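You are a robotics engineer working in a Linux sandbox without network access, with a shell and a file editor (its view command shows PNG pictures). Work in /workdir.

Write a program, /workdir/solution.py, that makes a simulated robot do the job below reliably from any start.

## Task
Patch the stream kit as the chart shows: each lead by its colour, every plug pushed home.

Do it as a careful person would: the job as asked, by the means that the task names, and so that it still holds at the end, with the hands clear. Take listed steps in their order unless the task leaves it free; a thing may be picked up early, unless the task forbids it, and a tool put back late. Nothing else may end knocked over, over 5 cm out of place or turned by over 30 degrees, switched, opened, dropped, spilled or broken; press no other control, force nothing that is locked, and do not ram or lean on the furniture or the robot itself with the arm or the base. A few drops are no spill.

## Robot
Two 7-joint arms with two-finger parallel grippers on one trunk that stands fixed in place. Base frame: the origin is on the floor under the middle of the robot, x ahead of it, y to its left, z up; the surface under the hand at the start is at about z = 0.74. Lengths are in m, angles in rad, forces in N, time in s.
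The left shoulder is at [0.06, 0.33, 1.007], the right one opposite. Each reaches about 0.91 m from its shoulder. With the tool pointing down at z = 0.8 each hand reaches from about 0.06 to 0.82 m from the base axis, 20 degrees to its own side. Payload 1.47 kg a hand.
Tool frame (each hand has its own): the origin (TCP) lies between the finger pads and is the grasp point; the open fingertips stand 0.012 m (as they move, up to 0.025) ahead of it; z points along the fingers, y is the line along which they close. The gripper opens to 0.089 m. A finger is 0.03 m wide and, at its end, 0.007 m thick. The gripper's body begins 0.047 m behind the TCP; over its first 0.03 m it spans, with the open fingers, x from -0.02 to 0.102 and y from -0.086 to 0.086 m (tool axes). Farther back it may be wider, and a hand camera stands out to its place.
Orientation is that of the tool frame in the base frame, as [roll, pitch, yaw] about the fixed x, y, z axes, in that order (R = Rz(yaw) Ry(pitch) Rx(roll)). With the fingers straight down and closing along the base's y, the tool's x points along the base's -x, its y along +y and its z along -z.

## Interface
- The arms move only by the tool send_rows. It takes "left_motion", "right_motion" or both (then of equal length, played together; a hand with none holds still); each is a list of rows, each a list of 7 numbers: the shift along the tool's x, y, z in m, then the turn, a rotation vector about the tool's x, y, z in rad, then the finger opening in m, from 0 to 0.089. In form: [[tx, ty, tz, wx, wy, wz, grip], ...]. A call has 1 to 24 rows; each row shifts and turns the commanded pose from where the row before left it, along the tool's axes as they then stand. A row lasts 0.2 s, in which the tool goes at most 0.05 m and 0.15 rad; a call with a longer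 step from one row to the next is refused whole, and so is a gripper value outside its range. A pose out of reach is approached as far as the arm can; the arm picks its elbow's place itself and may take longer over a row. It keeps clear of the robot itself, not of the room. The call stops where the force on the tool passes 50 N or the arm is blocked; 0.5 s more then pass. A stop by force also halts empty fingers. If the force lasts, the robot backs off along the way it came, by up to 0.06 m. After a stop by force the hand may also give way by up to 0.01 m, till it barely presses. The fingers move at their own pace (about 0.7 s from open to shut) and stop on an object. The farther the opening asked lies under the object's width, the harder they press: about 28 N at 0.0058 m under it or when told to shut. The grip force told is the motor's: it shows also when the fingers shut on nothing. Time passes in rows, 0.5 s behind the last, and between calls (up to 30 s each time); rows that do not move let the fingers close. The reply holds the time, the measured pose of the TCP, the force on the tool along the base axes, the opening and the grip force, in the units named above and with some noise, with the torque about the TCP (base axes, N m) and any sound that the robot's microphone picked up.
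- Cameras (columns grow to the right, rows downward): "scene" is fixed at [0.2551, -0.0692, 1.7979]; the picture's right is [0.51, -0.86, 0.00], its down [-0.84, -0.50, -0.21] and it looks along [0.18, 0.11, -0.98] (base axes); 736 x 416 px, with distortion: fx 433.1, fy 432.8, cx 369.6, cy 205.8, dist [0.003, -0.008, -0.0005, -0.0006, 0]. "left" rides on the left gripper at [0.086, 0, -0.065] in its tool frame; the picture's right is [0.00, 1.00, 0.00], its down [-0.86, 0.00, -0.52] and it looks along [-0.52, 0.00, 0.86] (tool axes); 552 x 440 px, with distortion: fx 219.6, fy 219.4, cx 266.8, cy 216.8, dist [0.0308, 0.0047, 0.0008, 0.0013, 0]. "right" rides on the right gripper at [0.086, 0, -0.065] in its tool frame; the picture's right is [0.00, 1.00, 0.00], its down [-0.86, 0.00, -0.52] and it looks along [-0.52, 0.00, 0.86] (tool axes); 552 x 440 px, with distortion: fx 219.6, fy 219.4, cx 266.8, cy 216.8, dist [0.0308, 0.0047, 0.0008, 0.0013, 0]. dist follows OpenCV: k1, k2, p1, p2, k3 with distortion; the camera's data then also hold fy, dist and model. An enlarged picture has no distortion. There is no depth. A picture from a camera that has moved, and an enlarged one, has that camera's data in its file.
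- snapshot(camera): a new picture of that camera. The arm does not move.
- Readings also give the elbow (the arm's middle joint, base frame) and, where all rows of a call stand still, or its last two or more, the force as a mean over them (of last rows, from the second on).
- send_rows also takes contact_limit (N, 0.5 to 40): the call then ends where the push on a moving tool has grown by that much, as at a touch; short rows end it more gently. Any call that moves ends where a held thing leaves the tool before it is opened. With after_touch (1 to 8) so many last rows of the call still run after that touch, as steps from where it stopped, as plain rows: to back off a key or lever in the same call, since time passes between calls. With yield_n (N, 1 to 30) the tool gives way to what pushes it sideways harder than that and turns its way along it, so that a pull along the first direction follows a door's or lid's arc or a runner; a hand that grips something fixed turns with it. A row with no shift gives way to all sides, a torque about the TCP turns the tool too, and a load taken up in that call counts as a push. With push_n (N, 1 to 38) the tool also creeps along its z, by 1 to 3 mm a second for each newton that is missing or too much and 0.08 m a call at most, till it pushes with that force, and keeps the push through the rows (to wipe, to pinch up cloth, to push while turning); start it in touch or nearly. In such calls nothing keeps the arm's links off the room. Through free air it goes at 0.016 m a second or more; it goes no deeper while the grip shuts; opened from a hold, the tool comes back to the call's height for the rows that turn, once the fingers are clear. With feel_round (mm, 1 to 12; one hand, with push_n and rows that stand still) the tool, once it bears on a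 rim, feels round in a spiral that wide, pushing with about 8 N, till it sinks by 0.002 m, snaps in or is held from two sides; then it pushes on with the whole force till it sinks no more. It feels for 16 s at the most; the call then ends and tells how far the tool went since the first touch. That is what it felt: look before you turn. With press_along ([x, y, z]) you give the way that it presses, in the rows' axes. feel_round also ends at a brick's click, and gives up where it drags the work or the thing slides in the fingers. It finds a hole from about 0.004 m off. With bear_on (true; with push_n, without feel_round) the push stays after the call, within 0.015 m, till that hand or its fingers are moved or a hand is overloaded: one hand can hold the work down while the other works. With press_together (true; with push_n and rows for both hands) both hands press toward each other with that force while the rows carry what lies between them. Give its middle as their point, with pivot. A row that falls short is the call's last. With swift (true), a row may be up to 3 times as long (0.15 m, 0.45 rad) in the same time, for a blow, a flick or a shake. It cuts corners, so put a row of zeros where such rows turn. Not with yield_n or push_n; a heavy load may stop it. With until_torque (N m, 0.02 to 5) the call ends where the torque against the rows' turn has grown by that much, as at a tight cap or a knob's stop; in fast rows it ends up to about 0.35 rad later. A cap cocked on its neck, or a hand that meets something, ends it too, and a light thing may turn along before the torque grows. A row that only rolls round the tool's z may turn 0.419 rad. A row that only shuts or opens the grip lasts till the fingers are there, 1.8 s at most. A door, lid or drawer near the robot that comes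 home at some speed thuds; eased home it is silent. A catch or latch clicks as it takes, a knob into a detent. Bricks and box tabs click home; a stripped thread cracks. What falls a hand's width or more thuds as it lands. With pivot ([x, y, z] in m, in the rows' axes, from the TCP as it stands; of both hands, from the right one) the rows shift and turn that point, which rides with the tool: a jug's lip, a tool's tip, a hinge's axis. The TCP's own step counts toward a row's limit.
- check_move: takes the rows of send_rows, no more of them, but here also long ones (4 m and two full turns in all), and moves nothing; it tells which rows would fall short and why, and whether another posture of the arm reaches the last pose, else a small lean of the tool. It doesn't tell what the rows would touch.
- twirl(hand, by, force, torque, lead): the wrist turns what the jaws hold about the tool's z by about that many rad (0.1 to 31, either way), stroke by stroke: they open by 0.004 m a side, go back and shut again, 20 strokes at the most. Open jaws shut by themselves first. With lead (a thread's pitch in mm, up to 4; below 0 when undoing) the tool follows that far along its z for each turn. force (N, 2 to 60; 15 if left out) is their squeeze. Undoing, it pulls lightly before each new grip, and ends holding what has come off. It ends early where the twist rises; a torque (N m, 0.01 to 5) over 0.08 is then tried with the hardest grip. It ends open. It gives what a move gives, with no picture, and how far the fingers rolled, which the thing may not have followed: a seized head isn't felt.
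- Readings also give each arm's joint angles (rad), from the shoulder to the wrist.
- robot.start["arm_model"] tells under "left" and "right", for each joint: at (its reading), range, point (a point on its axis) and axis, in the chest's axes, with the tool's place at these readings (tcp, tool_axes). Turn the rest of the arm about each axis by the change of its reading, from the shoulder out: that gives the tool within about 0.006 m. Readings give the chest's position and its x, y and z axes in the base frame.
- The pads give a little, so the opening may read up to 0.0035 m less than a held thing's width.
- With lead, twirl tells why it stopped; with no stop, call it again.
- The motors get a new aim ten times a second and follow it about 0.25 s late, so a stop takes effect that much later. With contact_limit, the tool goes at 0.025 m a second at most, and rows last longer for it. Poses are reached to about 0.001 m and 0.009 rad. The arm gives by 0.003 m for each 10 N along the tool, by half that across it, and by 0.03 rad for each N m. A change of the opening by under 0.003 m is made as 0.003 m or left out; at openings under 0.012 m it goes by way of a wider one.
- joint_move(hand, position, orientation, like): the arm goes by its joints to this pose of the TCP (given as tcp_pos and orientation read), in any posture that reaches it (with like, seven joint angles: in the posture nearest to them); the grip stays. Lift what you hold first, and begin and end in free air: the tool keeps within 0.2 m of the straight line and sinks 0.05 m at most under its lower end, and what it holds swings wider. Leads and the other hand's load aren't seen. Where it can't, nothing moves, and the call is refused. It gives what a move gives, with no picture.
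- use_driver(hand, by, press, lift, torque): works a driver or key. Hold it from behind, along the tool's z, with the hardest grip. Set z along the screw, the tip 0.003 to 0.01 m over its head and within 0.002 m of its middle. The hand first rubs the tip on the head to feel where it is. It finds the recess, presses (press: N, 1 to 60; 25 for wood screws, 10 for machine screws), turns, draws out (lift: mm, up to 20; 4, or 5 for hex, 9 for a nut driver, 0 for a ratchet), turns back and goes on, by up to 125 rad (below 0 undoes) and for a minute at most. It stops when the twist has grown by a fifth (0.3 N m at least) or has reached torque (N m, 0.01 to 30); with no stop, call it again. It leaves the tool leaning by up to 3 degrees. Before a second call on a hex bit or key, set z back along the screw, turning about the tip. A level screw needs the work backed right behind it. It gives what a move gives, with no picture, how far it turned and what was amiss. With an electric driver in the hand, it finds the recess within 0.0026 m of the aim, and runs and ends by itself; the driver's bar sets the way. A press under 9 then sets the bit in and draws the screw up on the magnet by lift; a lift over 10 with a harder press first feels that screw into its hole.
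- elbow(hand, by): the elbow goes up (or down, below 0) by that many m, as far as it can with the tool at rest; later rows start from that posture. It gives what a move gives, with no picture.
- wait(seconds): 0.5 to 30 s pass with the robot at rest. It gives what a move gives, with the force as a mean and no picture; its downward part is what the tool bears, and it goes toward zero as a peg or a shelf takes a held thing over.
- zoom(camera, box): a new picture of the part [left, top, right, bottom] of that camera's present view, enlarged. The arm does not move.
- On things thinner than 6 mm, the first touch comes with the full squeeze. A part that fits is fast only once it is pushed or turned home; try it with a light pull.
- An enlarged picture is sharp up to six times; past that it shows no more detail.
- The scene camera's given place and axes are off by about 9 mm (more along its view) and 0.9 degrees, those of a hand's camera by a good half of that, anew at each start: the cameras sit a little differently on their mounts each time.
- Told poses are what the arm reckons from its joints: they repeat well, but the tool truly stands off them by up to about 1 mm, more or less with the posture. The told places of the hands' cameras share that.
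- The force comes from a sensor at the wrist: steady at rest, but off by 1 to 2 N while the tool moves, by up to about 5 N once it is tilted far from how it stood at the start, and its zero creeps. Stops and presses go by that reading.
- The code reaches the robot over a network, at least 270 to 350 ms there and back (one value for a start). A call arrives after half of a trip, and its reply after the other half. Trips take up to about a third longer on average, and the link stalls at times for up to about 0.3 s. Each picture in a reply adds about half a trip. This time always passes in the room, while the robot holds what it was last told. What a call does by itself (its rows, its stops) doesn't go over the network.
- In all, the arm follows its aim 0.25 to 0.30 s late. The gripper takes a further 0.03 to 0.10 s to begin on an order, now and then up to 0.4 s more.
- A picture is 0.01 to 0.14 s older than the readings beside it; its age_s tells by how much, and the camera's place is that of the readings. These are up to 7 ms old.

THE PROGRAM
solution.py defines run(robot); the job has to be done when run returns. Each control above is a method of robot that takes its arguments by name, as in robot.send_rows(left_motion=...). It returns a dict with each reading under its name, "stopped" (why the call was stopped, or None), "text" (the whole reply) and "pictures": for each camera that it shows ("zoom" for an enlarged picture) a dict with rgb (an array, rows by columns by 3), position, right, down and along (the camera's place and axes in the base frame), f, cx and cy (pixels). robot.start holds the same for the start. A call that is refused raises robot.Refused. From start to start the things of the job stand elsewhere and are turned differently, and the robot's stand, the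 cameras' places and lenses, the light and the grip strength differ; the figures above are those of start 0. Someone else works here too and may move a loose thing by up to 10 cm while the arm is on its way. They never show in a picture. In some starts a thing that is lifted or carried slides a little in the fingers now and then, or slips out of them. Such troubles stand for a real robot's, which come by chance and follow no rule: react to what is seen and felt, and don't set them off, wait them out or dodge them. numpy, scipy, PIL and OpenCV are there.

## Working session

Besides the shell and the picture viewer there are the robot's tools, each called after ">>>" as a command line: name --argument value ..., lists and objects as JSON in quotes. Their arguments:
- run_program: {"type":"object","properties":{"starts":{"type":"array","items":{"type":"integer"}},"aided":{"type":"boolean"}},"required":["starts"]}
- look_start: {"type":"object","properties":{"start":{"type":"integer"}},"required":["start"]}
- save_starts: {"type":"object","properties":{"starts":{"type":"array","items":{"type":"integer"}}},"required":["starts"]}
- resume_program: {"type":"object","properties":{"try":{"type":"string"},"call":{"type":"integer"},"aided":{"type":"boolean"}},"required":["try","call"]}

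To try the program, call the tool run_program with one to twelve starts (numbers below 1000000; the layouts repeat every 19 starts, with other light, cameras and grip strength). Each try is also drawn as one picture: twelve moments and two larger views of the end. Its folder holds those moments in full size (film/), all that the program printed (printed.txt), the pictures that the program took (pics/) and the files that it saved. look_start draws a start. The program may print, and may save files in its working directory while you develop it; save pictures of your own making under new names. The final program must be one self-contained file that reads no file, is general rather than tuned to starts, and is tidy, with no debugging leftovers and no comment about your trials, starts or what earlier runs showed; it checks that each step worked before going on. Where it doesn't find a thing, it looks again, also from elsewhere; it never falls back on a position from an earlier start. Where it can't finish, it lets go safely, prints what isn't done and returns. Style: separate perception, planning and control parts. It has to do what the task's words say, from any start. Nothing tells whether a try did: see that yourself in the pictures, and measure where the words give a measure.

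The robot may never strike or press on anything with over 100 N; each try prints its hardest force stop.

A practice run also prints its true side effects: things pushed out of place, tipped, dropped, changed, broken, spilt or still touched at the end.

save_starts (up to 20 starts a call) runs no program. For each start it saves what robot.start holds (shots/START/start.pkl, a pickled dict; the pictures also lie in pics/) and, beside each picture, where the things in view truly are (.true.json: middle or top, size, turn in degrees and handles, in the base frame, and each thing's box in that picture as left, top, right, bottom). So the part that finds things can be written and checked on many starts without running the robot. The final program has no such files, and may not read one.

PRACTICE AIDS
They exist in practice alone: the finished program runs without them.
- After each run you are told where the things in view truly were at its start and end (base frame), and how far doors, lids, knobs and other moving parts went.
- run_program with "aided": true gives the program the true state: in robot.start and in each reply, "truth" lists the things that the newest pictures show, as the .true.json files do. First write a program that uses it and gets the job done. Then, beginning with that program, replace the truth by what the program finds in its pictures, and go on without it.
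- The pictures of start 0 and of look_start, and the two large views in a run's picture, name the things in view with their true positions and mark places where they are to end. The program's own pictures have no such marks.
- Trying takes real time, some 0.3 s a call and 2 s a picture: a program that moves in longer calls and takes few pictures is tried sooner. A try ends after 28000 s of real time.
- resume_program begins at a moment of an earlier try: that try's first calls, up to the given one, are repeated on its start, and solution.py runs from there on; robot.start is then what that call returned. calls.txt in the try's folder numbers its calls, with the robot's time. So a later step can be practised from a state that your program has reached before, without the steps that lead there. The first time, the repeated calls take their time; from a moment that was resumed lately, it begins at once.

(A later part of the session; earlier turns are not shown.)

```bash
cd /workdir; cat src/2_see.py
```

```text
# ======================================================================================
# Perception
# ======================================================================================

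def camera_pose(picture):
    return Pose(np.array(picture["position"]), np.column_stack([picture[k] for k in ("right", "down", "along")]))


def corrected(camera, correction):
    return Pose(camera.place(correction[:3]), camera.R @ turn(correction[3:]))


def pick_up(image, uv, outside=0.0):
    """The image's values at these pixel places, for any shape of array."""
    flat = uv.reshape(-1, 2).astype(np.float32)
    grid = np.resize(flat, (len(flat) // 1000 + 1, 1000, 2))
    values = cv2.remap(image, grid, None, cv2.INTER_LINEAR, borderValue=(outside,) * 3)
    return values.reshape(-1, *image.shape[2:])[:len(flat)].reshape(uv.shape[:-1] + image.shape[2:])


class View:
    """A picture without distortion, with the place of its camera."""

    def __init__(self, picture, correction):
        self.rgb = np.ascontiguousarray(picture["rgb"])
        self.told = camera_pose(picture)
        self.camera = corrected(self.told, correction)
        self.f = picture["f"]
        self.centre = np.array([picture["cx"], picture["cy"]])
        self._insides = {}

    def project(self, points):
        """Pixel places of the points, and the size of a pixel at each."""
        local = self.camera.local(points)
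        pixel = np.maximum(local[..., 2], 0.01) / self.f
        return self.centre + local[..., :2] / pixel[..., None], pixel

    def shows(self, points, border=0):
        uv = self.project(points)[0]
        return np.all((uv > border) & (uv < np.array(self.rgb.shape[1::-1]) - 1 - border), axis=-1)

    def onto(self, uv, z):
        """Where the rays through these pixels reach the height z."""
        rays = np.concatenate([(uv - self.centre) / self.f, np.ones_like(uv[..., :1])], -1) @ self.camera.R.T
        return self.camera.p + rays * ((z - self.camera.p[2]) / np.minimum(rays[..., 2], -0.01))[..., None]

    def mask(self, colour):
        smooth = cv2.GaussianBlur(self.rgb.astype(np.float32), (0, 0), 0.7)
        hue, saturation, value = cv2.split(cv2.cvtColor(smooth, cv2.COLOR_RGB2HSV))
        low, high, least = COLOURS[colour]
        return (((hue - low) % 360 < high - low) & (saturation > least) & (saturation * value > 18)).astype(np.uint8)

    def inside(self, colour, kit):
        """For each pixel, how many pixels deep it lies in a lead of this colour (below 0 outside)."""
        if colour not in self._insides:
            mask = self.mask(colour)
            if colour == "blue":
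                case = kit.place(box_corners([(np.array(ENCODER) + [-3, 3] * 3) * MM]))
                if self.camera.local(case)[:, 2].min() > 0.02:
                    cv2.fillConvexPoly(mask, cv2.convexHull(self.project(case)[0].astype(np.int32)), 0)
            within, without = (np.minimum(cv2.distanceTransform(m, cv2.DIST_L2, 5), 200) for m in (mask, 1 - mask))
            self._insides[colour] = within - without + 0.5 - mask
        return self._insides[colour]

    def depth_in(self, colour, kit, points):
        """How deep, in metres, each point appears to lie in a lead of this colour."""
        uv, pixel = self.project(points)
        return pick_up(self.inside(colour, kit), uv, outside=-10) * pixel


# ---- The kit ----

def rim_outline(shape):
    """Points on the bright rim of a socket, and the outward normals there."""
    if not shape.keyed:
        normals = np.array([level(a)[:2] for a in np.arange(0, 360, 15) * DEG])
        return 4.15 * MM * normals, normals
    sides = [((s, t), (s, 0)) for s in (-1, 1) for t in np.linspace(-0.8, 0.8, 7)]
    sides += [((t, s), (0, s)) for s in (-1, 1) for t in np.linspace(-0.8, 0.8, 5)]
    points, normals = np.array(sides).transpose(1, 0, 2)
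    return points * [5.1 * MM, 6.9 * MM], normals


def find_socket(view, name, guess, reach):
    """The socket's mouth at the height of the guess, found by its rim, or None."""
    if not view.shows(guess, border=12):
        return None
    cell, across = 0.15 * MM, 0.8 * MM
    n, pad = int(reach / cell), int(9 * MM / cell)
    offsets = np.arange(-n - pad, n + pad + 1) * cell
    ground = guess + np.stack(np.meshgrid(offsets, offsets, [0.0], indexing="ij"), -1)[:, :, 0]
    grey = np.log(view.rgb.mean(2, dtype=np.float32) + 20)
    patch = cv2.remap(grey, view.project(ground)[0].astype(np.float32), None, cv2.INTER_CUBIC,
                      borderMode=cv2.BORDER_REPLICATE)
    patch = cv2.GaussianBlur(patch, (0, 0), 1.0)

    def moved(by):
        return cv2.getRectSubPix(patch, (2 * n + 1,) * 2, tuple(map(float, n + pad + by[::-1] / cell)))

    points, normals = rim_outline(shape_for(name))
    ridge = 0
    for point, normal in zip(points, normals):
        on, outer, inner = moved(point), moved(point + across * normal), moved(point - across * normal)
        ridge += (np.tanh((on - np.maximum(outer, inner)) / 0.04) + (on - (outer + inner) / 2) / 2) / len(points)
    i, j = np.unravel_index(ridge.argmax(), ridge.shape)
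    say('      socket', name, round(float(ridge[i, j]), 2), (np.array([i, j]) - n) * cell / MM)  #D
    if ridge[i, j] < 0.4 or min(i, j) < 2 or max(i, j) > 2 * n - 2:
        return None
    peak = [i + summit(*ridge[i - 1:i + 2, j]), j + summit(*ridge[i, j - 1:j + 2]), n]
    return guess + (np.array(peak) - n) * cell


def summit(before, top, after):
    """Where, between its neighbours, the parabola through three values peaks."""
    return 0.5 * (before - after) / np.minimum(before - 2 * top + after, -1e-9)


def encoder_guesses(view, top):
    """Rough places of ENCODER IN, from blue patches of about the encoder's size, the likeliest first."""
    cell = 2 * MM
    offsets = np.arange(-0.4, 0.4, cell)
    ground = np.stack(np.meshgrid(view.camera.p[0] + offsets, view.camera.p[1] + offsets, [top],
                                  indexing="ij"), -1)[:, :, 0]
    blue = pick_up(view.mask("blue"), view.project(ground)[0])
    blue = cv2.morphologyEx(blue, cv2.MORPH_OPEN, np.ones((4, 4), np.uint8))
    blue = cv2.morphologyEx(blue, cv2.MORPH_CLOSE, np.ones((15, 15), np.uint8))
    blue = cv2.morphologyEx(blue, cv2.MORPH_OPEN, np.ones((21, 21), np.uint8))
    count, labels = cv2.connectedComponents(blue)
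    patches = sorted((ground[labels == i] for i in range(1, count)), key=len, reverse=True)
    middle = np.array(ENCODER).reshape(3, 2).mean(1) * [MM, MM, 0]
    return [patch.mean(0) - middle for patch in patches if len(patch) * cell ** 2 < 0.025]


def adjust(sightings, kit):
    """The kit's place and the camera's correction that best explain the (view, socket, spot) sightings."""
    rays = [unit(view.camera.local(spot)) for view, _, spot in sightings]

    def unpack(x):
        return Kit(kit.p + x[:3], kit.R @ turn(x[3] * UP)), x[4:]

    def misses(x):
        trial, correction = unpack(x)
        off = [np.cross(corrected(view.told, correction).local(trial.socket(name)), ray)
               for (view, name, _), ray in zip(sightings, rays)]
        return np.concatenate([*off, 0.01 * x]) / MM

    fit = least_squares(misses, np.zeros(10), loss="soft_l1", f_scale=0.3, x_scale=MM)
    return *unpack(fit.x), np.median(np.linalg.norm(fit.fun[:-10].reshape(-1, 3), axis=1)) * MM


def pinpoint(views, name, guess):
    """The socket's mouth where the rays from these views meet, drawn a little toward the guess."""
    weight, total, seen = np.eye(3), guess.copy(), 0
    for view in views:
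        spot = find_socket(view, name, guess, 4 * MM)
        if spot is not None:
            ray = unit(spot - view.camera.p)
            across = 30 * (np.eye(3) - np.outer(ray, ray))
            weight, total, seen = weight + across, total + across @ spot, seen + 1
    return np.linalg.solve(weight, total), seen


# ---- Leads ----

def in_work_zone(kit, points):
    """Whether a lead can be there: before or on the devices, not in them and not behind them."""
    local = kit.local(points)
    near = (local[:, 0] > -0.40) & (local[:, 0] < 0.045) & (local[:, 1] > -0.55) & (local[:, 1] < 0.95)
    return near & (box_distance(local, np.array(KIT_SOLIDS) * MM) > 0)


def spine_pixels(view, colour, kit):
    """Pixels along the middle of everything of this colour, with their depth inside it."""
    inside = view.inside(colour, kit)
    rows, columns = np.nonzero((inside > 0.9) & (inside > cv2.dilate(inside, np.ones((3, 3))) - 0.45))
    return np.column_stack([columns, rows]).astype(float), inside[rows, columns]


def thick_spots(view, colour, kit):
    """Rough places of this colour's plugs from one view, as though they lay on the table."""
    uv, depth = spine_pixels(view, colour, kit)
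    points = view.onto(uv, kit.table + GRIP_RADIUS)
    radii = depth * view.project(points)[1]
    local = kit.local(points)
    keep = (radii > 4.3 * MM) & (radii < 16 * MM) & (local[:, 0] < 0.055) & (local[:, 0] > -0.45)
    return spread(points[keep], radii[keep], 25 * MM)


def spread(points, merits, apart):
    """The best points that keep this far from each other."""
    kept = []
    for point in points[np.argsort(-merits)]:
        if all(np.linalg.norm(point - other) > apart for other in kept):
            kept.append(point)
    return kept


def trace(views, colour, kit):
    """Points on this colour's lead, with its radius there, where the views agree on the height."""
    heights = np.r_[np.arange(2, 30, 1.5), np.arange(30, 210, 2.0)] * MM
    found = []
    for view in views:
        uv, depth = spine_pixels(view, colour, kit)
        every = max(2, len(uv) // 600)
        uv, depth = uv[::every], depth[::every]
        if not len(uv):
            continue
        points = view.onto(uv[:, None], kit.table + heights)
        radii = depth[:, None] * view.project(points)[1]
        votes = [np.clip(other.depth_in(colour, kit, points) / radii + 0.3, 0, 1.3)
                 for other in views if other is not view]
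        needed = np.where(heights < 14 * MM, 0.95, 1.6)
        merit = np.where(sum(votes) > needed, sum(votes) - 2 * heights, 0)
        rows, best = np.arange(len(uv)), merit.argmax(1)
        found.append(np.column_stack([points[rows, best], radii[rows, best]])[merit[rows, best] > 0])
    found = np.concatenate(found + [np.zeros((0, 4))])
    found = found[in_work_zone(kit, found[:, :3]) & (found[:, 3] > 1 * MM) & (found[:, 3] < 16 * MM)]
    return found[:, :3], found[:, 3]


def plug_stencil(shape):
    """Places (along, across, toward the camera) with weights: above 0 where the plug shows its colour."""
    end = shape.coloured / MM
    wide = 10.3 if shape.keyed else 9.0
    stations = np.linspace(3, end - 3, 5)
    groups = [
        (0.30, [(s, side, 4.5) for s in stations for side in (-6, 6)]),
        (0.10, [(s, side, 6.5) for s in (2.5, end / 2, end - 1.5) for side in (-3, 3)]),
        (0.12, [(s, 0, 0) for s in (-4, -7, -10, -14)]),
        (-0.22, [(s, side, 0) for s in stations for side in (-wide, wide)]),
        (-0.08, [(-4.5, side, 0) for side in (-7, 7)]),
        (-0.08, [(end + 2, side, 6.5) for side in (-3, 3)]),
        (-0.10, [(end + s, 0, 3) for s in (5, 8, 12)])]
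    places = np.array([place for _, group in groups for place in group]) * MM
    return places, np.array([weight / len(group) for weight, group in groups for _ in group])


def plug_match(view, colour, kit, rears, axes):
    """How well a plug at each of these poses explains the view, from -1 to 1."""
    places, weights = plug_stencil(shape_of(colour))
    across = unit(np.cross(axes, view.camera.p - rears))
    frames = np.stack([axes, across, np.cross(across, axes)], 1)
    return np.tanh(view.depth_in(colour, kit, rears[:, None] + places @ frames) / (1.0 * MM)) @ weights


def climb(merit, start, spreads, rounds=9):
    """The arguments near the start with the highest merit, by ever narrower random sampling."""
    random = np.random.default_rng(0)
    best, cover = np.array(start, float), np.diag(np.square(spreads))
    for _ in range(rounds):
        trials = random.multivariate_normal(best, cover, 240)
        elite = trials[np.argsort(-merit(trials))[:24]]
        cover = 0.3 * cover + 0.7 * (elite - best).T @ (elite - best) / len(elite)
        best = elite.mean(0)
    return best, merit(best[None])[0]


def fit_plug(views, kit, guess, shift, rise, swing):
    """The plug near the guess that suits the views best; it may shift, rise and swing by about so much."""
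    half = guess.shape.coloured / 2
    across = unit(np.cross(UP + [1e-3, 0, 0], guess.axis))
    swings = np.array([across, np.cross(guess.axis, across)])

    def poses(x):
        axes = unit(guess.axis + x[:, 3:] @ swings)
        return guess.middle + x[:, :3] - half * axes, axes

    def merit(x):
        rears, axes = poses(x)
        lowest = rears[:, 2] + np.minimum(axes[:, 2] * GRIP_LENGTH, 0) - GRIP_RADIUS * np.hypot(*axes.T[:2])
        sunk = np.maximum(kit.table - 0.5 * MM - lowest, 0) / (20 * MM)
        return np.mean([plug_match(view, guess.colour, kit, rears, axes) for view in views], 0) - sunk

    best, score = climb(merit, np.zeros(5), [shift, shift, rise, swing, swing * rise / shift])
    rears, axes = poses(best[None])
    return Plug(guess.colour, rears[0], axes[0], score)


def find_plugs(views, colour, kit, points, radii):
    """The plugs of one colour, grown from the thick places of its traced lead."""
    half = shape_of(colour).coloured / 2
    axes = np.array([np.cos(e) * level(a) + np.sin(e) * UP
                     for e in np.array([0, -25, 25, -55, 55, -80, 80]) * DEG for a in np.arange(0, 360, 10) * DEG])
    axes, behind = np.tile(axes, (5, 1)), np.repeat(half + np.linspace(-7, 7, 5) * MM, len(axes))
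    thick = radii > 4.3 * MM
    fits = []
    for seed in spread(points[thick], np.minimum(radii[thick], 7 * MM) - 0.05 * points[thick, 2], 9 * MM)[:14]:
        if any(plug.score > 0.65 and plug.distance(seed, 0, 2 * half) < 6 * MM for plug in fits):
            continue
        rears = seed - behind[:, None] * axes
        best = np.argmax(sum(plug_match(view, colour, kit, rears, axes) for view in views))
        forward = Plug(colour, rears[best], axes[best])
        backward = Plug(colour, forward.at(2 * half), -forward.axis)
        fits += [fit_plug(views, kit, guess, 3 * MM, 3 * MM, 0.15) for guess in (forward, backward)]
    plugs = []
    for plug in sorted(fits, key=lambda fit: -fit.score):
        if plug.score > 0.4 and all(other.distance(plug.middle, 0, 2 * half) > 11 * MM for other in plugs):
            plugs.append(plug)
    return plugs[:2]


class Survey:
    """The plugs and cords that some views of one place show."""

    def __init__(self, views, kit):
        self.views = views
        self.plugs, cords = [], []
        for colour in COLOURS:
            points, radii = trace(views, colour, kit)
            plugs = find_plugs(views, colour, kit, points, radii)
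            for plug in plugs:
                points = points[plug.distance(points, -8 * MM, GRIP_LENGTH) > 10 * MM]
            self.plugs += plugs
            cords.append(points[np.unique(np.round(points / (2 * MM)), axis=0, return_index=True)[1]])
        self.cords = dict(zip(COLOURS, cords))
```

```bash
cd /workdir; cat src/3_hold.py src/4_plan.py
```

```text
# ---- The plug in the fingers ----

def held_edges(shape, nose_width):
    """Edges of a held plug as pairs of close places (along, across, toward the camera), in groups."""
    def line(a, b, n):
        a, b = np.array(a, float), np.array(b, float)
        places = np.linspace(a, b, n)
        return np.stack([places, places + 0.2 * unit(b - a)], 1)

    def arc(s, radius, span, n):
        angles = np.linspace(-span, span, n)[:, None] * DEG + [0, 0.03]
        return np.stack([np.full_like(angles, s), radius * np.sin(angles), radius * np.cos(angles)], -1)

    if shape.keyed:
        w, t = nose_width / MM / 2, (8 + 11.7 - nose_width / MM) / 2
        groups = [line((5, side, 6.0), (26, side, 6.0), 10) for side in (-7.45, 7.45)]
        groups += [line((34, side, t), (40, side, t), 7) for side in (-w, w)]
        groups += [line((29.6, -4, 6.7), (29.6, 4, 6.7), 9), line((43, 2.2 - w, t - 1.8), (43, w - 2.2, t - 1.8), 7)]
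    else:
        groups = [line((4, side, 0.45), (23, side, 0.45), 10) for side in (-7.49, 7.49)]
        groups += [line((35, side, 0), (57, side, 0), 10) for side in (-3.175, 3.175)]
        groups += [arc(24, 7.5, 50, 9), arc(30, 7.4, 50, 9), arc(60, 1.9, 45, 7)]
    return np.concatenate(groups) * MM


def edge_places(view, plug, hand, edges):
    """Pixel places and normals of the edges of a plug, given in the frame of this hand."""
    across = unit(np.array([0, 1, 0]) - plug.axis[1] * plug.axis)
    frame = np.array([plug.axis, across, np.cross(across, plug.axis)])
    uv = view.project(hand.place(plug.rear + edges @ frame))[0]
    return uv[:, 0], unit(uv[:, 1] - uv[:, 0])[:, ::-1] * [1, -1]


# ======================================================================================
# Planning
# ======================================================================================

RELEASE_OPENING = 22 * MM
HOVER = 8 * MM


class Chain:
    """An arm's kinematics, for many postures at once."""

    def __init__(self, model, chest):
        self.at = np.array(model["at"])
        self.low, self.high = np.array(model["range"]).T
        self.low[5] = 0.31  # the arm keeps its wrist bent
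        points = chest.place(np.array([*model["point"], model["tcp"]]))
        self.shoulder, self.links = points[0], np.diff(points, axis=0)
        self.axes = unit(np.array(model["axis"]) @ chest.R.T)
        self.tool = chest.R @ np.array(model["tool_axes"]).T
        self.skews = np.array([np.cross(np.eye(3), axis) for axis in self.axes])

    def forward(self, q):
        """Tool places, tool axes, joint places and joint axes."""
        angles = (q - self.at)[..., None, None]
        turns = np.eye(3) + np.sin(angles) * self.skews + (1 - np.cos(angles)) * (self.skews @ self.skews)
        p, R = np.tile(self.shoulder, (len(q), 1)), np.tile(np.eye(3), (len(q), 1, 1))
        joints, axes = [], []
        for i, link in enumerate(self.links):
            joints.append(p)
            axes.append(R @ self.axes[i])
            R = R @ turns[:, i]
            p = p + R @ link
        return p, R @ self.tool, np.stack(joints, 1), np.stack(axes, 1)

    def solve(self, pose, q, rounds):
        """Postures for the pose, grown from q, and their room to the joint limits (below 0: none)."""
        for i in range(rounds):
            p, R, joints, axes = self.forward(q)
            error = np.c_[pose.p - p, 0.15 * np.cross(R, pose.R, axis=-2).sum(-1)]
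            jacobian = np.concatenate([np.cross(axes, p[:, None] - joints), 0.3 * axes], 2)
            inverse = jacobian @ np.linalg.inv(jacobian.transpose(0, 2, 1) @ jacobian + 1e-4 * np.eye(6))
            ease = np.maximum(0, self.low + 0.5 - q) - np.maximum(0, q - self.high + 0.5)
            ease = (ease - 0.06 * q * [1, 0, 1, 0, 1, 0, 0]) * (i < rounds - 3)
            step = ease + np.einsum("nij,nj->ni", inverse, error - np.einsum("nij,ni->nj", jacobian, ease))
            q = np.clip(q + step / np.maximum(1, np.abs(step).max(1, keepdims=True) / 0.35), self.low, self.high)
        p, R, joints, _ = self.forward(q)
        reached = np.linalg.norm(pose.p - p, axis=1) + 0.1 * np.linalg.norm(pose.R - R, axis=(1, 2)) < 3 * MM
        elbow_up = joints[:, 3, 2] > self.shoulder[2] + 0.03
        return q, np.where(reached & elbow_up, np.minimum(q - self.low, self.high - q).min(1), -1)

    def postures(self, pose, near):
        """Distinct postures for the pose; roomy ones and those like the near one come first."""
        bearing = azimuth_of(pose.p - self.shoulder) * self.axes[0, 2]
        seeds = [(bearing + swing, 0, -swing, 2.1, roll, 1.3, twist)
                 for swing, roll, twist in product((-0.8, 0.8), (-0.9, 0.9), (-2.4, -0.8, 0.8, 2.4))]
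        q, room = self.solve(pose, np.array([near, *seeds]), 36)
        cost = strain(room) + 0.12 * np.abs(q - near).sum(1)
        kept = []
        for i in np.argsort(cost):
            if room[i] > 0.02 and all(np.abs(q[i] - other).max() > 0.5 for other in kept):
                kept.append(q[i])
        return np.array(kept).reshape(-1, 7)

    def follow(self, poses, q):
        """The least room to the joint limits along the poses, for each starting posture."""
        least = np.full(len(q), np.inf)
        for pose in poses:
            q, room = self.solve(pose, q, 9)
            least = np.minimum(least, room)
        return least


def strain(room):
    """The cost of coming this near to a joint limit."""
    return np.where(room > 0.02, 12 * np.maximum(0, 0.35 - room) ** 2, np.inf)


class Bench:
    """What stands firm: table, devices, chart and the plugs that are home."""

    def __init__(self, kit, seated):
        self.kit = kit
        posts = [(-8, 8, SOCKET_Y[name] - 8, SOCKET_Y[name] + 8, 0, 42) for name in seated]
        self.solids = np.array(KIT_SOLIDS + posts) * MM
        chart_x = CHART_FOOT + CHART_LEAN * (CHART_TOP + DEVICE_HEIGHT)
        lines = [np.linspace((chart_x, -0.4, CHART_TOP), (chart_x, 0.8, CHART_TOP), 80)]
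        for corners in box_corners(self.solids).reshape(-1, 8, 3):
            for a, b in ((0, 1), (2, 3), (4, 5), (6, 7), (1, 3), (3, 7), (7, 5), (5, 1)):
                count = 2 + int(np.linalg.norm(corners[a] - corners[b]) / (5 * MM))
                lines.append(np.linspace(corners[a], corners[b], count))
        self.edges = kit.place(np.concatenate(lines))

    def distance(self, points):
        """How far the points are from the devices, the seated plugs and the chart."""
        local = self.kit.local(points)
        before_chart = CHART_FOOT + CHART_LEAN * (local[:, 2] + DEVICE_HEIGHT) - local[:, 0]
        return np.minimum(box_distance(local, self.solids), np.maximum(before_chart, local[:, 2] - CHART_TOP))

    def clearance(self, pose, opening):
        """How far the hand keeps from everything firm; the fingertips may come down to the table."""
        boxes = hand_boxes(opening)
        corners = box_corners(boxes)
        corners = pose.place(np.stack([corners, corners * [1, -1, 1]], 1).reshape(-1, 3))
        gaps = [self.distance(corners).min(), corners[32:, 2].min() - self.kit.table]
        near = self.edges[np.linalg.norm(self.edges - pose.place(-0.12 * UP), axis=1) < 0.2]
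        return min(gaps + [hand_distance(pose, boxes, near).min(initial=1.0)])


def hand_distance(pose, boxes, points):
    local = pose.local(points)
    local[:, 1] = np.abs(local[:, 1])
    return box_distance(local, boxes)


def tightness(gap, wanted):
    """A cost that grows as a gap falls below the wanted one, and forbids a collision."""
    return np.inf if gap < 1 * MM else 1.5 * max(0, 1 - gap / wanted) ** 2


def viewpoint(target, back, side, distance, heading, mount):
    """The hand's pose that looks at the target from this far, above the fingers in the picture.

    The camera stands off the vertical by the angle back along the heading and by side to its left.
    """
    offset = unit(UP + np.tan(back) * level(heading) + np.tan(side) * level(heading + 90 * DEG))
    R = tool_axes(heading, back - 11 * DEG)
    return Pose(target + distance * offset - R @ mount.p, R)


class Clutter:
    """The loose plugs and cords around one plug that is to be taken."""

    def __init__(self, survey, target):
        balls = [(plug.at(s), GRIP_RADIUS if s < GRIP_LENGTH - 4 * MM else 4 * MM)
                 for plug in survey.plugs if plug is not target for s in np.arange(4 * MM, plug.shape.length, 4 * MM)]
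        self.balls = np.array([ball for ball, _ in balls]).reshape(-1, 3)
        self.radii = np.array([radius for _, radius in balls])
        cords = np.concatenate(list(survey.cords.values()))
        self.cords = cords[np.linalg.norm(cords - target.middle, axis=1) < 0.25]
        self.close = self.cords[np.linalg.norm(self.cords - target.middle, axis=1) < 0.07]

    def plug_gap(self, pose, boxes):
        return (hand_distance(pose, boxes, self.balls) - self.radii).min(initial=1.0)

    def cord_count(self, pose, boxes, cords):
        return np.sum(np.clip((CORD_RADIUS + 0.7 * MM - hand_distance(pose, boxes, cords)) / (2 * MM), 0, 1))

    def finger_cost(self, entry, opening, shut):
        """For what the fingers land on, and what they sweep up as they close."""
        fingers, closed = hand_boxes(opening)[:2], hand_boxes(2 * GRIP_RADIUS + 3 * MM)[:1]
        way = [entry.shifted(lift * MM * UP) for lift in (0, 6, 14, 25)]
        gap = min(self.plug_gap(pose, fingers) for pose in way)
        landed = max(self.cord_count(pose, fingers, self.close) for pose in way)
        swept = self.cord_count(shut, closed, self.close)
        return (tightness(min(gap, self.plug_gap(shut, closed) + 2 * MM), 5 * MM)
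                + 3 * np.tanh(landed / 4) + 1.5 * np.tanh(swept / 4))

    def body_cost(self, pose, opening):
        """For the cords that the rest of the hand presses down on its way."""
        body = hand_boxes(opening)[2:]
        if self.plug_gap(pose, body) < 0:
            return np.inf
        return sum(0.4 * np.tanh(self.cord_count(pose.shifted(lift * MM * UP), body, self.cords) / 8)
                   for lift in (0, 15, 35, 60))


@dataclass(frozen=True)
class Grasp:
    """The open fingers come down at entry, and close while the hand moves over to shut."""
    plug: Plug
    entry: Pose
    shut: Pose
    opening: float
    cost: float

    @property
    def held(self):
        """The plug in the tool frame, once the fingers have centred it."""
        plug = self.plug.seen_from(self.shut)
        axis = unit(plug.axis * [1, 0, 1])
        return Plug(plug.colour, plug.at(7 * MM) * [1, 0, 1] - 7 * MM * axis, axis)

    def following(self, plug):
        """The same grasp on the plug where it lies now."""
        swing = turn((azimuth_of(plug.axis) - azimuth_of(self.plug.axis)) * UP)
        old, new = self.plug.at(7 * MM), plug.at(7 * MM) * [1, 1, 0] + self.plug.at(7 * MM) * UP
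        entry, shut = (Pose(new + swing @ (pose.p - old), swing @ pose.R) for pose in (self.entry, self.shut))
        return replace(self, plug=plug, entry=entry, shut=shut)


def best_entry(plug, shut, bench, clutter, extra=0.0):
    """The cheapest opening and sideways offset with which the fingers can come down around the plug."""
    options = []
    for opening, offset, cost in [(33, 0, 0), (33, 4, 0.15), (33, -4, 0.15), (27, 0, 0.15), (27, 3, 0.4),
                                  (27, -3, 0.4), (22, 0, 0.6), (21, 1.5, 0.9), (21, -1.5, 0.9)]:
        entry, opening = shut.shifted(offset * MM * shut.R[:, 1]), opening * MM + extra
        cost += tightness(bench.clearance(entry, opening), 6 * MM)
        if np.isfinite(cost):
            options.append(Grasp(plug, entry, shut, opening, cost + clutter.finger_cost(entry, opening, shut)))
    best = min(options, key=lambda grasp: grasp.cost, default=None)
    if best is not None:
        best = replace(best, cost=best.cost + clutter.body_cost(best.entry, best.opening))
    return best if best is not None and np.isfinite(best.cost) else None


def slanted_grasps(plug, bench, clutter):
    """Grasps from behind, with the hand slanting down, from which the plug can go into a socket."""
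    rise = np.arcsin(plug.axis[2])
    for slant, skew in product(np.array([30, 37, 44, 52, 62]) * DEG, np.array([0, -15, 15]) * DEG):
        angle = slant + rise
        if not 22 * DEG < angle < 47 * DEG:
            continue
        R = tool_axes(azimuth_of(plug.axis) + skew, slant - 90 * DEG)
        toe = np.interp(angle, [30 * DEG, 45 * DEG], [25 * MM, 26.5 * MM])
        heel = plug.at(toe - 30 * MM * np.sin(angle)) - 5.8 * MM * unit(UP - plug.axis[2] * plug.axis)
        heel[2] = max(heel[2], bench.kit.table + 1.7 * MM)
        grasp = best_entry(plug, Pose(heel - R @ FINGER_HEEL, R), bench, clutter, abs(skew) * 20 * MM)
        if grasp is not None:
            yield replace(grasp, cost=grasp.cost + 2.2 * abs(angle - 32 * DEG) + 3 * abs(skew))


def upright(held, heading, tip):
    """The hand's pose in which the held plug points straight down with its tip at this place."""
    R = tool_axes(heading, np.arctan2(held.axis[0], held.axis[2]))
    R = turn(np.cross(R @ held.axis, -UP)) @ R
    return Pose(tip - R @ held.tip, R)


def home_depth(shape):
    return shape.length - GRIP_LENGTH


def seatings(held, name, bench, nose_across=None):
    """The headings (with their costs) in which the hand can push the held plug home and let go.

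    A keyed plug has its wide side along the row; nose_across tells whether it lies across the jaws.
    """
    if held.shape.keyed:
        headings = {90: 0, 270: 1} if not nose_across else {180: 0}
    else:
        headings = {115: 0, 95: 0.1, 135: 0.1, 155: 0.5, 180: 0.8, 210: 1.2, 245: 1.5}
    tip = bench.kit.socket(name) - home_depth(held.shape) * UP
    for heading, cost in headings.items():
        heading = heading * DEG + bench.kit.yaw
        home = upright(held, heading, tip)
        gap = min(bench.clearance(pose, RELEASE_OPENING) for pose in (home, backed_off(home), home.shifted(0.04 * UP)))
        if gap > 0:
            yield heading, cost + tightness(gap + 1 * MM, 7 * MM)


def backed_off(pose):
    """Where the opened fingers have left an upright plug."""
    return pose.shifted(28 * MM * level(azimuth_of(pose.R[:, 0])) + 22 * MM * UP)


def carry_way(start, held, heading, name, bench):
    """Poses that bring the held plug from the start to just before and above its socket, or None."""
    socket = bench.kit.socket(name)
    before = upright(held, heading, socket + np.array([-50, 0, 35]) * MM)
    for out, up in ((0, 0), (0.05, 0), (0.04, 0.05), (0.09, 0.08)):
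        way = [start.shifted(up * UP), before.shifted(np.array([-out, 0, up / 2])), before]
        steps = [pose for a, b in zip([start] + way, way) for pose in a.way_to(b, 0.04, 0.25)]
        if all(min(bench.clearance(pose, 2 * GRIP_RADIUS), bench.distance(pose.place(held.tip)[None])[0]) > 8 * MM
               for pose in steps[1:]):
            return way
    return None


@dataclass(frozen=True)
class Plan:
    side: str
    grasp: Grasp
    posture: np.ndarray
    heading: float
    cost: float


APPROACH = 0.12 * UP
LIFT = 0.06 * UP


def patch_plans(grasps, name, bench, chains, postures):
    """Ways to take a plug with one of the grasps and push it into the socket, the cheapest first."""
    plans = []
    for grasp in sorted(grasps, key=lambda grasp: grasp.cost):
        if plans and grasp.cost > min(plan.cost for plan in plans) + 0.5:
            break
        held, lifted = grasp.held, grasp.shut.shifted(LIFT)
        tip = bench.kit.socket(name) - home_depth(held.shape) * UP
        routes = []
        for heading, cost in sorted(seatings(held, name, bench), key=lambda option: option[1])[:4]:
            way = carry_way(lifted, held, heading, name, bench)
            if way is not None:
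                way = [grasp.shut, lifted, *way, upright(held, heading, tip)]
                routes.append((heading, cost, [p for a, b in zip(way, way[1:]) for p in a.way_to(b, 0.09, 0.4)]))
        for side, chain in chains.items() if routes else ():
            q = chain.postures(grasp.entry.shifted(APPROACH), postures[side])
            for heading, cost, steps in routes if len(q) else ():
                costs = grasp.cost + cost + strain(chain.follow([grasp.shut, *steps], q))
                costs += 0.8 * np.abs(grasp.shut.p[1] + tip[1] - 2 * chain.shoulder[1])
                if np.isfinite(costs.min()):
                    plans.append(Plan(side, grasp, q[costs.argmin()], heading, costs.min()))
    return sorted(plans, key=lambda plan: plan.cost)
```

```bash
cd /workdir; cat src/5_ctrl.py
```

```text
# ======================================================================================
# Control
# ======================================================================================

PICTURE = np.array([552, 440])
FINGER_ROW = 243  # the fingers reach up to this row of a hand camera's picture
TRAVEL_OPENING = 30 * MM


class Setback(Exception):
    """A step did not work out; the job goes on from a fresh look."""


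class Arm:
    """One arm with its gripper and camera."""

    def __init__(self, robot, side, readings):
        self.robot, self.side, self.readings = robot, side, readings
        start = robot.start
        self.chain = Chain(start["arm_model"][side], Pose(np.array(start["chest position"]),
                                                          np.array(start["chest axes"]).T))
        picture = start["pictures"][side]
        camera = camera_pose(picture)
        self.mount = Pose(self.pose.local(camera.p), self.pose.R.T @ camera.R)
        self.f, self.centre = picture["f"], np.array([picture["cx"], picture["cy"]])
        self.correction = np.zeros(6)
        self.opening = TRAVEL_OPENING
        self.snapped = False
        self.kit = None

    def _read(self, name):
        return np.array(self.readings[f"{self.side}_{name}"])

    @property
    def pose(self):
        return Pose(self._read("tcp_pos"), Rotation.from_euler("xyz", self._read("orientation")).as_matrix())

    @property
    def joints(self):
        return self._read("joint angles")

    @property
    def force(self):
        return self._read("ft_force")

    @property
    def width(self):
        return float(self._read("width"))

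    def _note(self, reply):
        self.readings.update(reply)
        self.snapped |= "snap" in reply["text"]
        return not reply["stopped"]

    def _rows(self, poses, step, angle):
        rows, last = [], self.pose
        for goal in poses:
            for pose in last.way_to(goal, step, angle):
                rows.append([*last.local(pose.p).tolist(), *turn_between(last.R, pose.R).tolist(), self.opening])
                last = pose
        return rows

    def move(self, *poses, opening=None, limit=None):
        """Go through the poses in straight lines. False if the move was stopped."""
        if opening is not None:
            self.opening = float(opening)
        rows = self._rows(poses, 0.035, 0.12) + [[0.0] * 6 + [self.opening]]
        options = {"contact_limit": limit} if limit else {}
        return all(self._note(self.robot.send_rows(**{f"{self.side}_motion": rows[i:i + 24]}, **options))
                   for i in range(0, len(rows), 24))

    def shift(self, by, **options):
        return self.move(self.pose.shifted(by), **options)

    def settle(self, pose, tolerance, limit=None):
        """Move to the pose and correct what is left of the error."""
        for _ in range(3):
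            if not self.move(pose, limit=limit):
                return False
            if np.linalg.norm(self.pose.p - pose.p) < tolerance:
                break
        return np.linalg.norm(self.pose.p - pose.p) < 4 * MM

    def grip(self, opening):
        self.opening = float(opening)
        self._note(self.robot.send_rows(**{f"{self.side}_motion": [[0.0] * 6 + [self.opening]] * 2}))

    def reaches(self, *poses):
        try:
            reply = self.robot.check_move(**{f"{self.side}_motion": self._rows(poses, 0.3, 0.9)})
        except self.robot.Refused:
            return False
        return "fall short" not in reply["text"]

    def swing_to(self, pose, posture):
        """Go by the joints. False if the robot finds no way."""
        try:
            return self._note(self.robot.joint_move(
                hand=self.side, position=pose.p.tolist(), like=posture.tolist(),
                orientation=Rotation.from_matrix(pose.R).as_euler("xyz").tolist()))
        except self.robot.Refused:
            return False

    def look(self, target=None, width=305, above_fingers=True):
        """A picture that is this many of the camera's pixels wide, as nearly centred on the target as can be."""
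        size = PICTURE * width / PICTURE[0]
        centre = PICTURE / 2
        if target is not None:
            local = corrected(self.mount, self.correction).local(self.pose.local(target))
            centre = self.centre + self.f * local[:2] / max(local[2], 0.01)
        limit = np.maximum([PICTURE[0], FINGER_ROW if above_fingers else PICTURE[1]], size)
        corner = np.clip(centre - size / 2, 0, limit - size)
        box = [int(v) for v in (*corner, *(corner + size))]
        picture = self.robot.zoom(camera=self.side, box=box)["pictures"]["zoom"]
        view = View(picture, self.correction)
        view.n = picture['n']  #D
        return view


class Patcher:
    """The job, step by step."""

    def __init__(self, robot):
        readings = dict(robot.start)
        self.arms = {side: Arm(robot, side, readings) for side in ("right", "left")}
        self.colour_for = {name: colour for colour, names in PATCH_CHART.items() for name in names}
        self.order = sorted(self.colour_for, key=SOCKET_Y.get)
        self.seated = set()
        self.last_seen = {}
        self.active = None

    # ---- Getting about ----

    def bench(self, arm):
        return Bench(arm.kit, self.seated)

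    def park(self, arm):
        outward = np.sign(arm.chain.shoulder[1])
        self.travel(arm, Pose(np.array([0.32, 0.56 * outward, 1.08]), tool_axes(90 * DEG, 0)))

    def use(self, side):
        """The arm of this side, with the other one out of its way."""
        if self.active not in (None, side):
            self.park(self.arms[self.active])
        self.active = side
        return self.arms[side]

    def swing_is_clear(self, arm, posture):
        if arm.kit is None:
            return np.abs(posture - arm.joints).max() < 1.0
        p, R, _, _ = arm.chain.forward(np.linspace(arm.joints, posture, 12))
        bench = self.bench(arm)
        return (p[:, 2].min() > min(p[0, 2], p[-1, 2]) - 0.02
                and all(bench.clearance(Pose(*pose), arm.opening) > 15 * MM for pose in zip(p[1:-1], R[1:-1])))

    def travel(self, arm, pose, posture=None):
        """Bring the empty hand through free air to the pose."""
        def aloft(low):
            return Pose(np.array([min(low.p[0], 0.38), low.p[1], max(low.p[2], 1.04)]), low.R)

        if arm.pose.p[2] < 0.93:
            arm.shift((0.95 - arm.pose.p[2]) * UP)
        for goal in [posture] if posture is not None else arm.chain.postures(pose, arm.joints)[:3]:
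            if not self.swing_is_clear(arm, goal):
                say('   detour')  #D
                arm.move(aloft(arm.pose))
                arm.swing_to(aloft(pose), goal)
            if arm.swing_to(pose, goal):
                return True
        return False

    def look_from(self, arm, target, back, side, distance, heading=90, width=305):
        """Go to a viewpoint (angles in degrees) and take a picture of the target; None if out of reach."""
        for further in (0, 0.04, 0.08, 0.14):
            pose = viewpoint(target, back * DEG, side * DEG, distance + further, heading * DEG, arm.mount)
            if arm.kit is None or self.bench(arm).clearance(pose, arm.opening) > 0.025:
                return arm.look(target, width) if self.travel(arm, pose) else None
        return None

    # ---- Finding the kit ----

    def find_kit(self, arm):
        """A first, rough place of the kit: by the blue encoder, confirmed by the sockets beside it."""
        top = 0.74 + DEVICE_HEIGHT
        for x, y in ((0.52, -0.18), (0.52, -0.36), (0.52, 0.02), (0.42, -0.18), (0.62, -0.18), (0.52, 0.2)):
            view = self.look_from(arm, np.array([x, y, top]), 0, 14, 0.37)
            for guess in encoder_guesses(view, top) if view else ():
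                close = self.look_from(arm, guess + [0, 0.04, 0], 0, 22, 0.28, width=190)
                spot = close and find_socket(close, "ENCODER IN", guess, 30 * MM)
                if spot is not None:
                    kit = Kit(spot, np.eye(3))
                    if find_socket(close, "SWITCHER VIEW", kit.socket("SWITCHER VIEW"), 14 * MM) is not None:
                        return kit
        raise Setback("the kit was not found")

    def calibrate(self, arm, kit, names):
        """Fix the camera's mounting and the kit's place together, from sockets seen from several sides."""
        arm.kit, sightings = kit, []
        shots = [(0, 20, 0.27, 90), (35, 12, 0.23, 90), (-25, 12, 0.25, 90), (15, 15, 0.22, 130), (-10, 12, 0.24, 35),
                 (10, 10, 0.22, 90), (0, 25, 0.30, 110), (20, 20, 0.26, 70), (-15, 20, 0.26, 100)]
        for i, shot in enumerate(shots):
            view = self.look_from(arm, arm.kit.socket(names[i % len(names)]), *shot, width=170)
            for name in SOCKET_Y if view else ():
                spot = find_socket(view, name, arm.kit.socket(name), (18 if i < 3 else 12) * MM)
                if spot is not None:
                    sightings.append((view, name, spot))
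            if i >= 5 and len({id(view) for view, _, _ in sightings}) >= 6:
                break
        if len({id(view) for view, _, _ in sightings}) < 4:
            raise Setback(f"the {arm.side} camera saw too few sockets")
        arm.kit, arm.correction, miss = adjust(sightings, kit)
        say('CAL', arm.side, arm.kit.p, arm.kit.yaw, arm.correction / MM, miss / MM, len(sightings))  #D
        note('cal', side=arm.side, kit=arm.kit, correction=arm.correction, sightings=sightings, start=kit)  #D

    def prepare(self):
        right, left = self.arms["right"], self.arms["left"]
        for arm in (left, right):
            arm.grip(TRAVEL_OPENING)
        self.park(left)
        kit = self.find_kit(self.use("right"))
        self.calibrate(right, kit, ["SWITCHER PGM", "ENCODER NET", "SWITCHER AUX", "SWITCHER VIEW", "SWITCHER PGM",
                                    "SCREEN IN"])
        self.calibrate(self.use("left"), right.kit, ["SWITCHER IN 3", "SWITCHER IN 2", "SWITCHER IN 1",
                                                     "SWITCHER IN 3", "SWITCHER IN 2", "STAGE CAM OUT"])

    # ---- Finding a plug ----

    def looker(self, place):
        """The arm that looks at this place; the one at work keeps on while it can."""
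        return self.use("left" if place[1] > {"right": 0.17, "left": -0.12}[self.active] else "right")

    def is_seated(self, kit, point):
        return any(np.linalg.norm(kit.socket(name) + 18 * MM * UP - point) < 25 * MM for name in self.seated)

    def loose_plugs(self, survey, kit, colour):
        return [plug for plug in survey.plugs if plug.colour == colour and not self.is_seated(kit, plug.middle)]

    def survey(self, place):
        arm = self.looker(place)
        place = np.array([place[0], place[1], arm.kit.table + 0.01])
        views = [self.look_from(arm, place, back, side, 0.33, width=270) for back, side in ((14, -8), (0, 22), (-20, -8))]
        survey = Survey([view for view in views if view], arm.kit)
        for colour in COLOURS:
            plugs = self.loose_plugs(survey, arm.kit, colour)
            if plugs:
                self.last_seen[colour] = [np.mean([plug.middle for plug in plugs], 0)]
        say('SURVEY', place, [(p.colour, p.at(0.025).round(3).tolist(), round(azimuth_of(p.axis) / DEG), round(np.arcsin(p.axis[2]) / DEG), round(p.score, 2)) for p in survey.plugs])  #D
        note('survey', survey=survey, kit=arm.kit, place=place, seated=set(self.seated), side=arm.side)  #D
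        return survey, arm.kit

    def surveys(self, colour):
        """Surveys that show a loose plug of this colour, with those plugs, searching along the table."""
        kit = self.arms["right"].kit
        middle = np.mean([kit.socket(name) for name in PATCH_CHART[colour]], 0) + [-0.13, 0.08, -DEVICE_HEIGHT]
        stations = [middle + [0, dy, 0] for dy in (0, 0.26, -0.26, 0.52, -0.52) if abs(middle[1] + dy) < 0.7]
        visited = []
        for station in self.last_seen.get(colour, []) + stations:
            arm = self.looker(station)
            view = self.look_from(arm, station, 0, 0, 0.36)
            spots = thick_spots(view, colour, arm.kit) if view else []
            posts = np.array([arm.kit.socket(name) + 15 * MM * UP for name in self.seated]).reshape(-1, 3)
            if spots and len(posts):
                posts = view.onto(view.project(posts)[0], spots[0][2])
                spots = [spot for spot in spots if np.linalg.norm(posts - spot, axis=1).min() > 25 * MM]
            note('spots', view=view, colour=colour, spots=spots, kit=arm.kit)  #D
            for spot in spots:
                if all(np.linalg.norm(spot - other) > 0.08 for other in visited):
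                    visited.append(np.mean([other for other in spots if np.linalg.norm(other - spot) < 0.1], 0))
                    survey, kit = self.survey(visited[-1] - [0, 0.025, 0])
                    plugs = self.loose_plugs(survey, kit, colour)
                    if plugs:
                        yield survey, kit, plugs

    # ---- Taking a plug ----

    def descend(self, arm, grasp):
        """From above: see that the plug still lies there, bring the fingers down and close them on it."""
        arm.move(grasp.entry.shifted(35 * MM * UP), opening=grasp.opening, limit=8)
        view = arm.look(grasp.plug.middle, 170, above_fingers=False)
        plug = fit_plug([view], arm.kit, grasp.plug, 4 * MM, 0.01 * MM, 0.12)
        moved = np.linalg.norm(plug.middle - grasp.plug.middle)
        say('   relook', round(plug.score, 2), 'moved', (plug.middle - grasp.plug.middle) / MM, round((azimuth_of(plug.axis) - azimuth_of(grasp.plug.axis)) / DEG, 1))  #D
        note('relook', view=view, plug=plug, grasp=grasp, kit=arm.kit)  #D
        if plug.score < 0.6 * grasp.plug.score or moved > 12 * MM:
            raise Setback("the plug no longer lies where it was seen")
        grasp = grasp.following(plug)
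        arm.move(grasp.entry.shifted(17 * MM * UP), limit=8)
        if not arm.move(grasp.entry, limit=4):
            if arm.pose.p[2] - grasp.entry.p[2] > 3 * MM:
                raise Setback("a finger landed on something")
            grasp = replace(grasp, shut=grasp.shut.shifted((arm.pose.p[2] + 0.7 * MM - grasp.shut.p[2]) * UP))
        arm.move(grasp.shut, opening=0)
        if abs(arm.width - 2 * GRIP_RADIUS) > 2 * MM:
            arm.grip(0)
        if abs(arm.width - 2 * GRIP_RADIUS) > 2 * MM:
            raise Setback("the fingers did not close on the plug")
        return replace(grasp, shut=arm.pose)

    def take(self, arm, grasp):
        """Lift the plug; gives the grasp as it was made."""
        try:
            grasp = self.descend(arm, grasp)
        except Setback:
            arm.grip(grasp.opening)
            arm.shift(LIFT)
            raise
        note('shut', view=self.look_at_held(arm, grasp.held), held=grasp.held, hand=arm.pose, kit=arm.kit)  #D
        arm.move(grasp.shut.shifted(LIFT), limit=8)
        return grasp

    def look_at_held(self, arm, held):
        return arm.look(arm.pose.place(held.at(0.6 * held.shape.length)), 165, above_fingers=False)

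    def put_back(self, arm, grasp):
        """Lay what the hand holds down again where it was taken."""
        arm.shift(0.04 * UP, limit=12)
        arm.move(grasp.shut.shifted(LIFT), limit=12)
        arm.move(grasp.shut.shifted(2 * MM * UP), limit=4)
        arm.grip(grasp.opening)
        arm.shift(LIFT)

    # ---- Plugging in ----

    def enter(self, arm, held, heading, socket):
        """Feel the tip into the socket's mouth; gives where the mouth proved to be."""
        ahead, aside = level(heading), level(heading + 90 * DEG)
        for a, b in ((0, 0), (1.6, 0), (-1.6, 0), (3.2, 0), (-3.2, 0), (0, 1.6), (0, -1.6), (4.8, 0), (-4.8, 0)):
            mouth = socket + (a * ahead + b * aside) * MM
            arm.settle(upright(held, heading, mouth + 3 * MM * UP), 0.45 * MM, limit=6)
            goal = upright(held, heading, mouth - 6 * MM * UP)
            arm.move(goal, limit=3.5)
            say('   probe', a, b, (arm.pose.p - goal.p) / MM)  #D
            if arm.pose.p[2] - goal.p[2] < 2.5 * MM:
                return mouth + (arm.pose.p - goal.p) * [1, 1, 0]
            arm.shift(5 * MM * UP)
        raise Setback("the plug did not find the socket's mouth")

    def press_home(self, arm, home, rest):
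        """Push straight down in small steps until the plug snaps in, then take the load off again."""
        give = home.R @ np.diag([0.15, 0.15, 0.3]) @ home.R.T * MM
        arm.snapped = False
        for _ in range(24):
            force, left = arm.force - rest, arm.pose.p[2] - home.p[2]
            say('   push', force, round(left / MM, 1), arm.snapped)  #D
            if force[2] > (22 if arm.snapped else 42):
                break
            more = min(np.clip(left / (0.4 * MM), 8, 24), 45 - force[2])
            if not arm.shift(-give @ (more * UP - 0.7 * force * [1, 1, 0])):
                break
        for _ in range(2):
            arm.shift(give @ (arm.force - rest - 2 * UP))
        return arm.snapped

    def plug_in(self, arm, held, heading, name):
        bench = self.bench(arm)
        note('lifted', view=self.look_at_held(arm, held), held=held, hand=arm.pose, kit=arm.kit)  #D
        way = carry_way(arm.pose, held, heading, name, bench)
        if way is None or not arm.move(*way, limit=10):
            raise Setback("the plug could not be carried to its socket")
        socket = arm.kit.socket(name)
        views = [arm.look(socket, 100, above_fingers=False)]
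        arm.move(upright(held, heading, socket + 25 * MM * UP), upright(held, heading, socket + HOVER * UP), limit=8)
        views.append(self.look_at_held(arm, held))
        socket, seen = pinpoint(views, name, socket)
        say('   socket off', (socket - arm.kit.socket(name)) / MM, seen)  #D
        note('hover', views=views, held=held, hand=arm.pose, kit=arm.kit, socket=socket, name=name)  #D
        rest = arm.force
        mouth = self.enter(arm, held, heading, socket)
        note('entered', held=held, hand=arm.pose, mouth=mouth, socket=socket, heading=heading)  #D
        home = self.press_home(arm, upright(held, heading, mouth - home_depth(held.shape) * UP), rest)
        note('home', view=self.look_at_held(arm, held), held=held, hand=arm.pose, kit=arm.kit, socket=socket, name=name)  #D
        arm.grip(RELEASE_OPENING)
        arm.move(backed_off(arm.pose), limit=8)
        note('released', view=arm.look(socket + 20 * MM * UP, 140, above_fingers=False), kit=arm.kit, socket=socket, name=name, colour=held.colour)  #D
        arm.shift(0.05 * UP + 0.02 * level(heading), limit=10)
        return home

    def serve(self, name):
        """One attempt to get a plug of the right colour into the socket."""
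        chains = {side: arm.chain for side, arm in self.arms.items()}
        for survey, kit, plugs in self.surveys(self.colour_for[name]):
            bench = Bench(kit, self.seated)
            grasps = [grasp for plug in plugs for grasp in slanted_grasps(plug, bench, Clutter(survey, plug))]
            plans = patch_plans(grasps, name, bench, chains, {side: arm.joints for side, arm in self.arms.items()})
            say('PLANS', len(grasps), len(plans))  #D
            for plan in plans[:4]:
                say('PLAN', plan.side, plan.grasp.plug.middle, 'open', plan.grasp.opening, 'angle', round(np.degrees(np.arcsin(plan.grasp.held.axis[0]))), 'heading', round(plan.heading / DEG), 'cost', round(plan.grasp.cost, 2), round(plan.cost, 2), plan.posture.round(2))  #D
                arm, grasp = self.use(plan.side), plan.grasp
                if not self.travel(arm, grasp.entry.shifted(APPROACH), plan.posture):
                    continue
                lifted = grasp.shut.shifted(LIFT)
                if not arm.reaches(grasp.entry, lifted, *carry_way(lifted, grasp.held, plan.heading, name, bench),
                                   upright(grasp.held, plan.heading, kit.socket(name) - 0.03 * UP)):
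                    continue
                grasp = self.take(arm, grasp)
                try:
                    if self.plug_in(arm, grasp.held, plan.heading, name):
                        self.seated.add(name)
                except Setback:
                    self.put_back(arm, grasp)
                    raise
                return
            break
        raise Setback("no plug could be taken")

    def run(self):
        self.prepare()
        for name in self.order:
            for _ in range(2):
                say('=====', name)  #D
                try:
                    self.serve(name)
                except Setback as setback:
                    print(f"{name}: {setback}")
                    say('SETBACK', setback)  #D
                if name in self.seated:
                    break
        self.park(self.arms[self.active])
        print("not done:", [name for name in self.order if name not in self.seated])


def run(robot):
    robot = Proxy(robot)  #D
    Patcher(robot).run()
```

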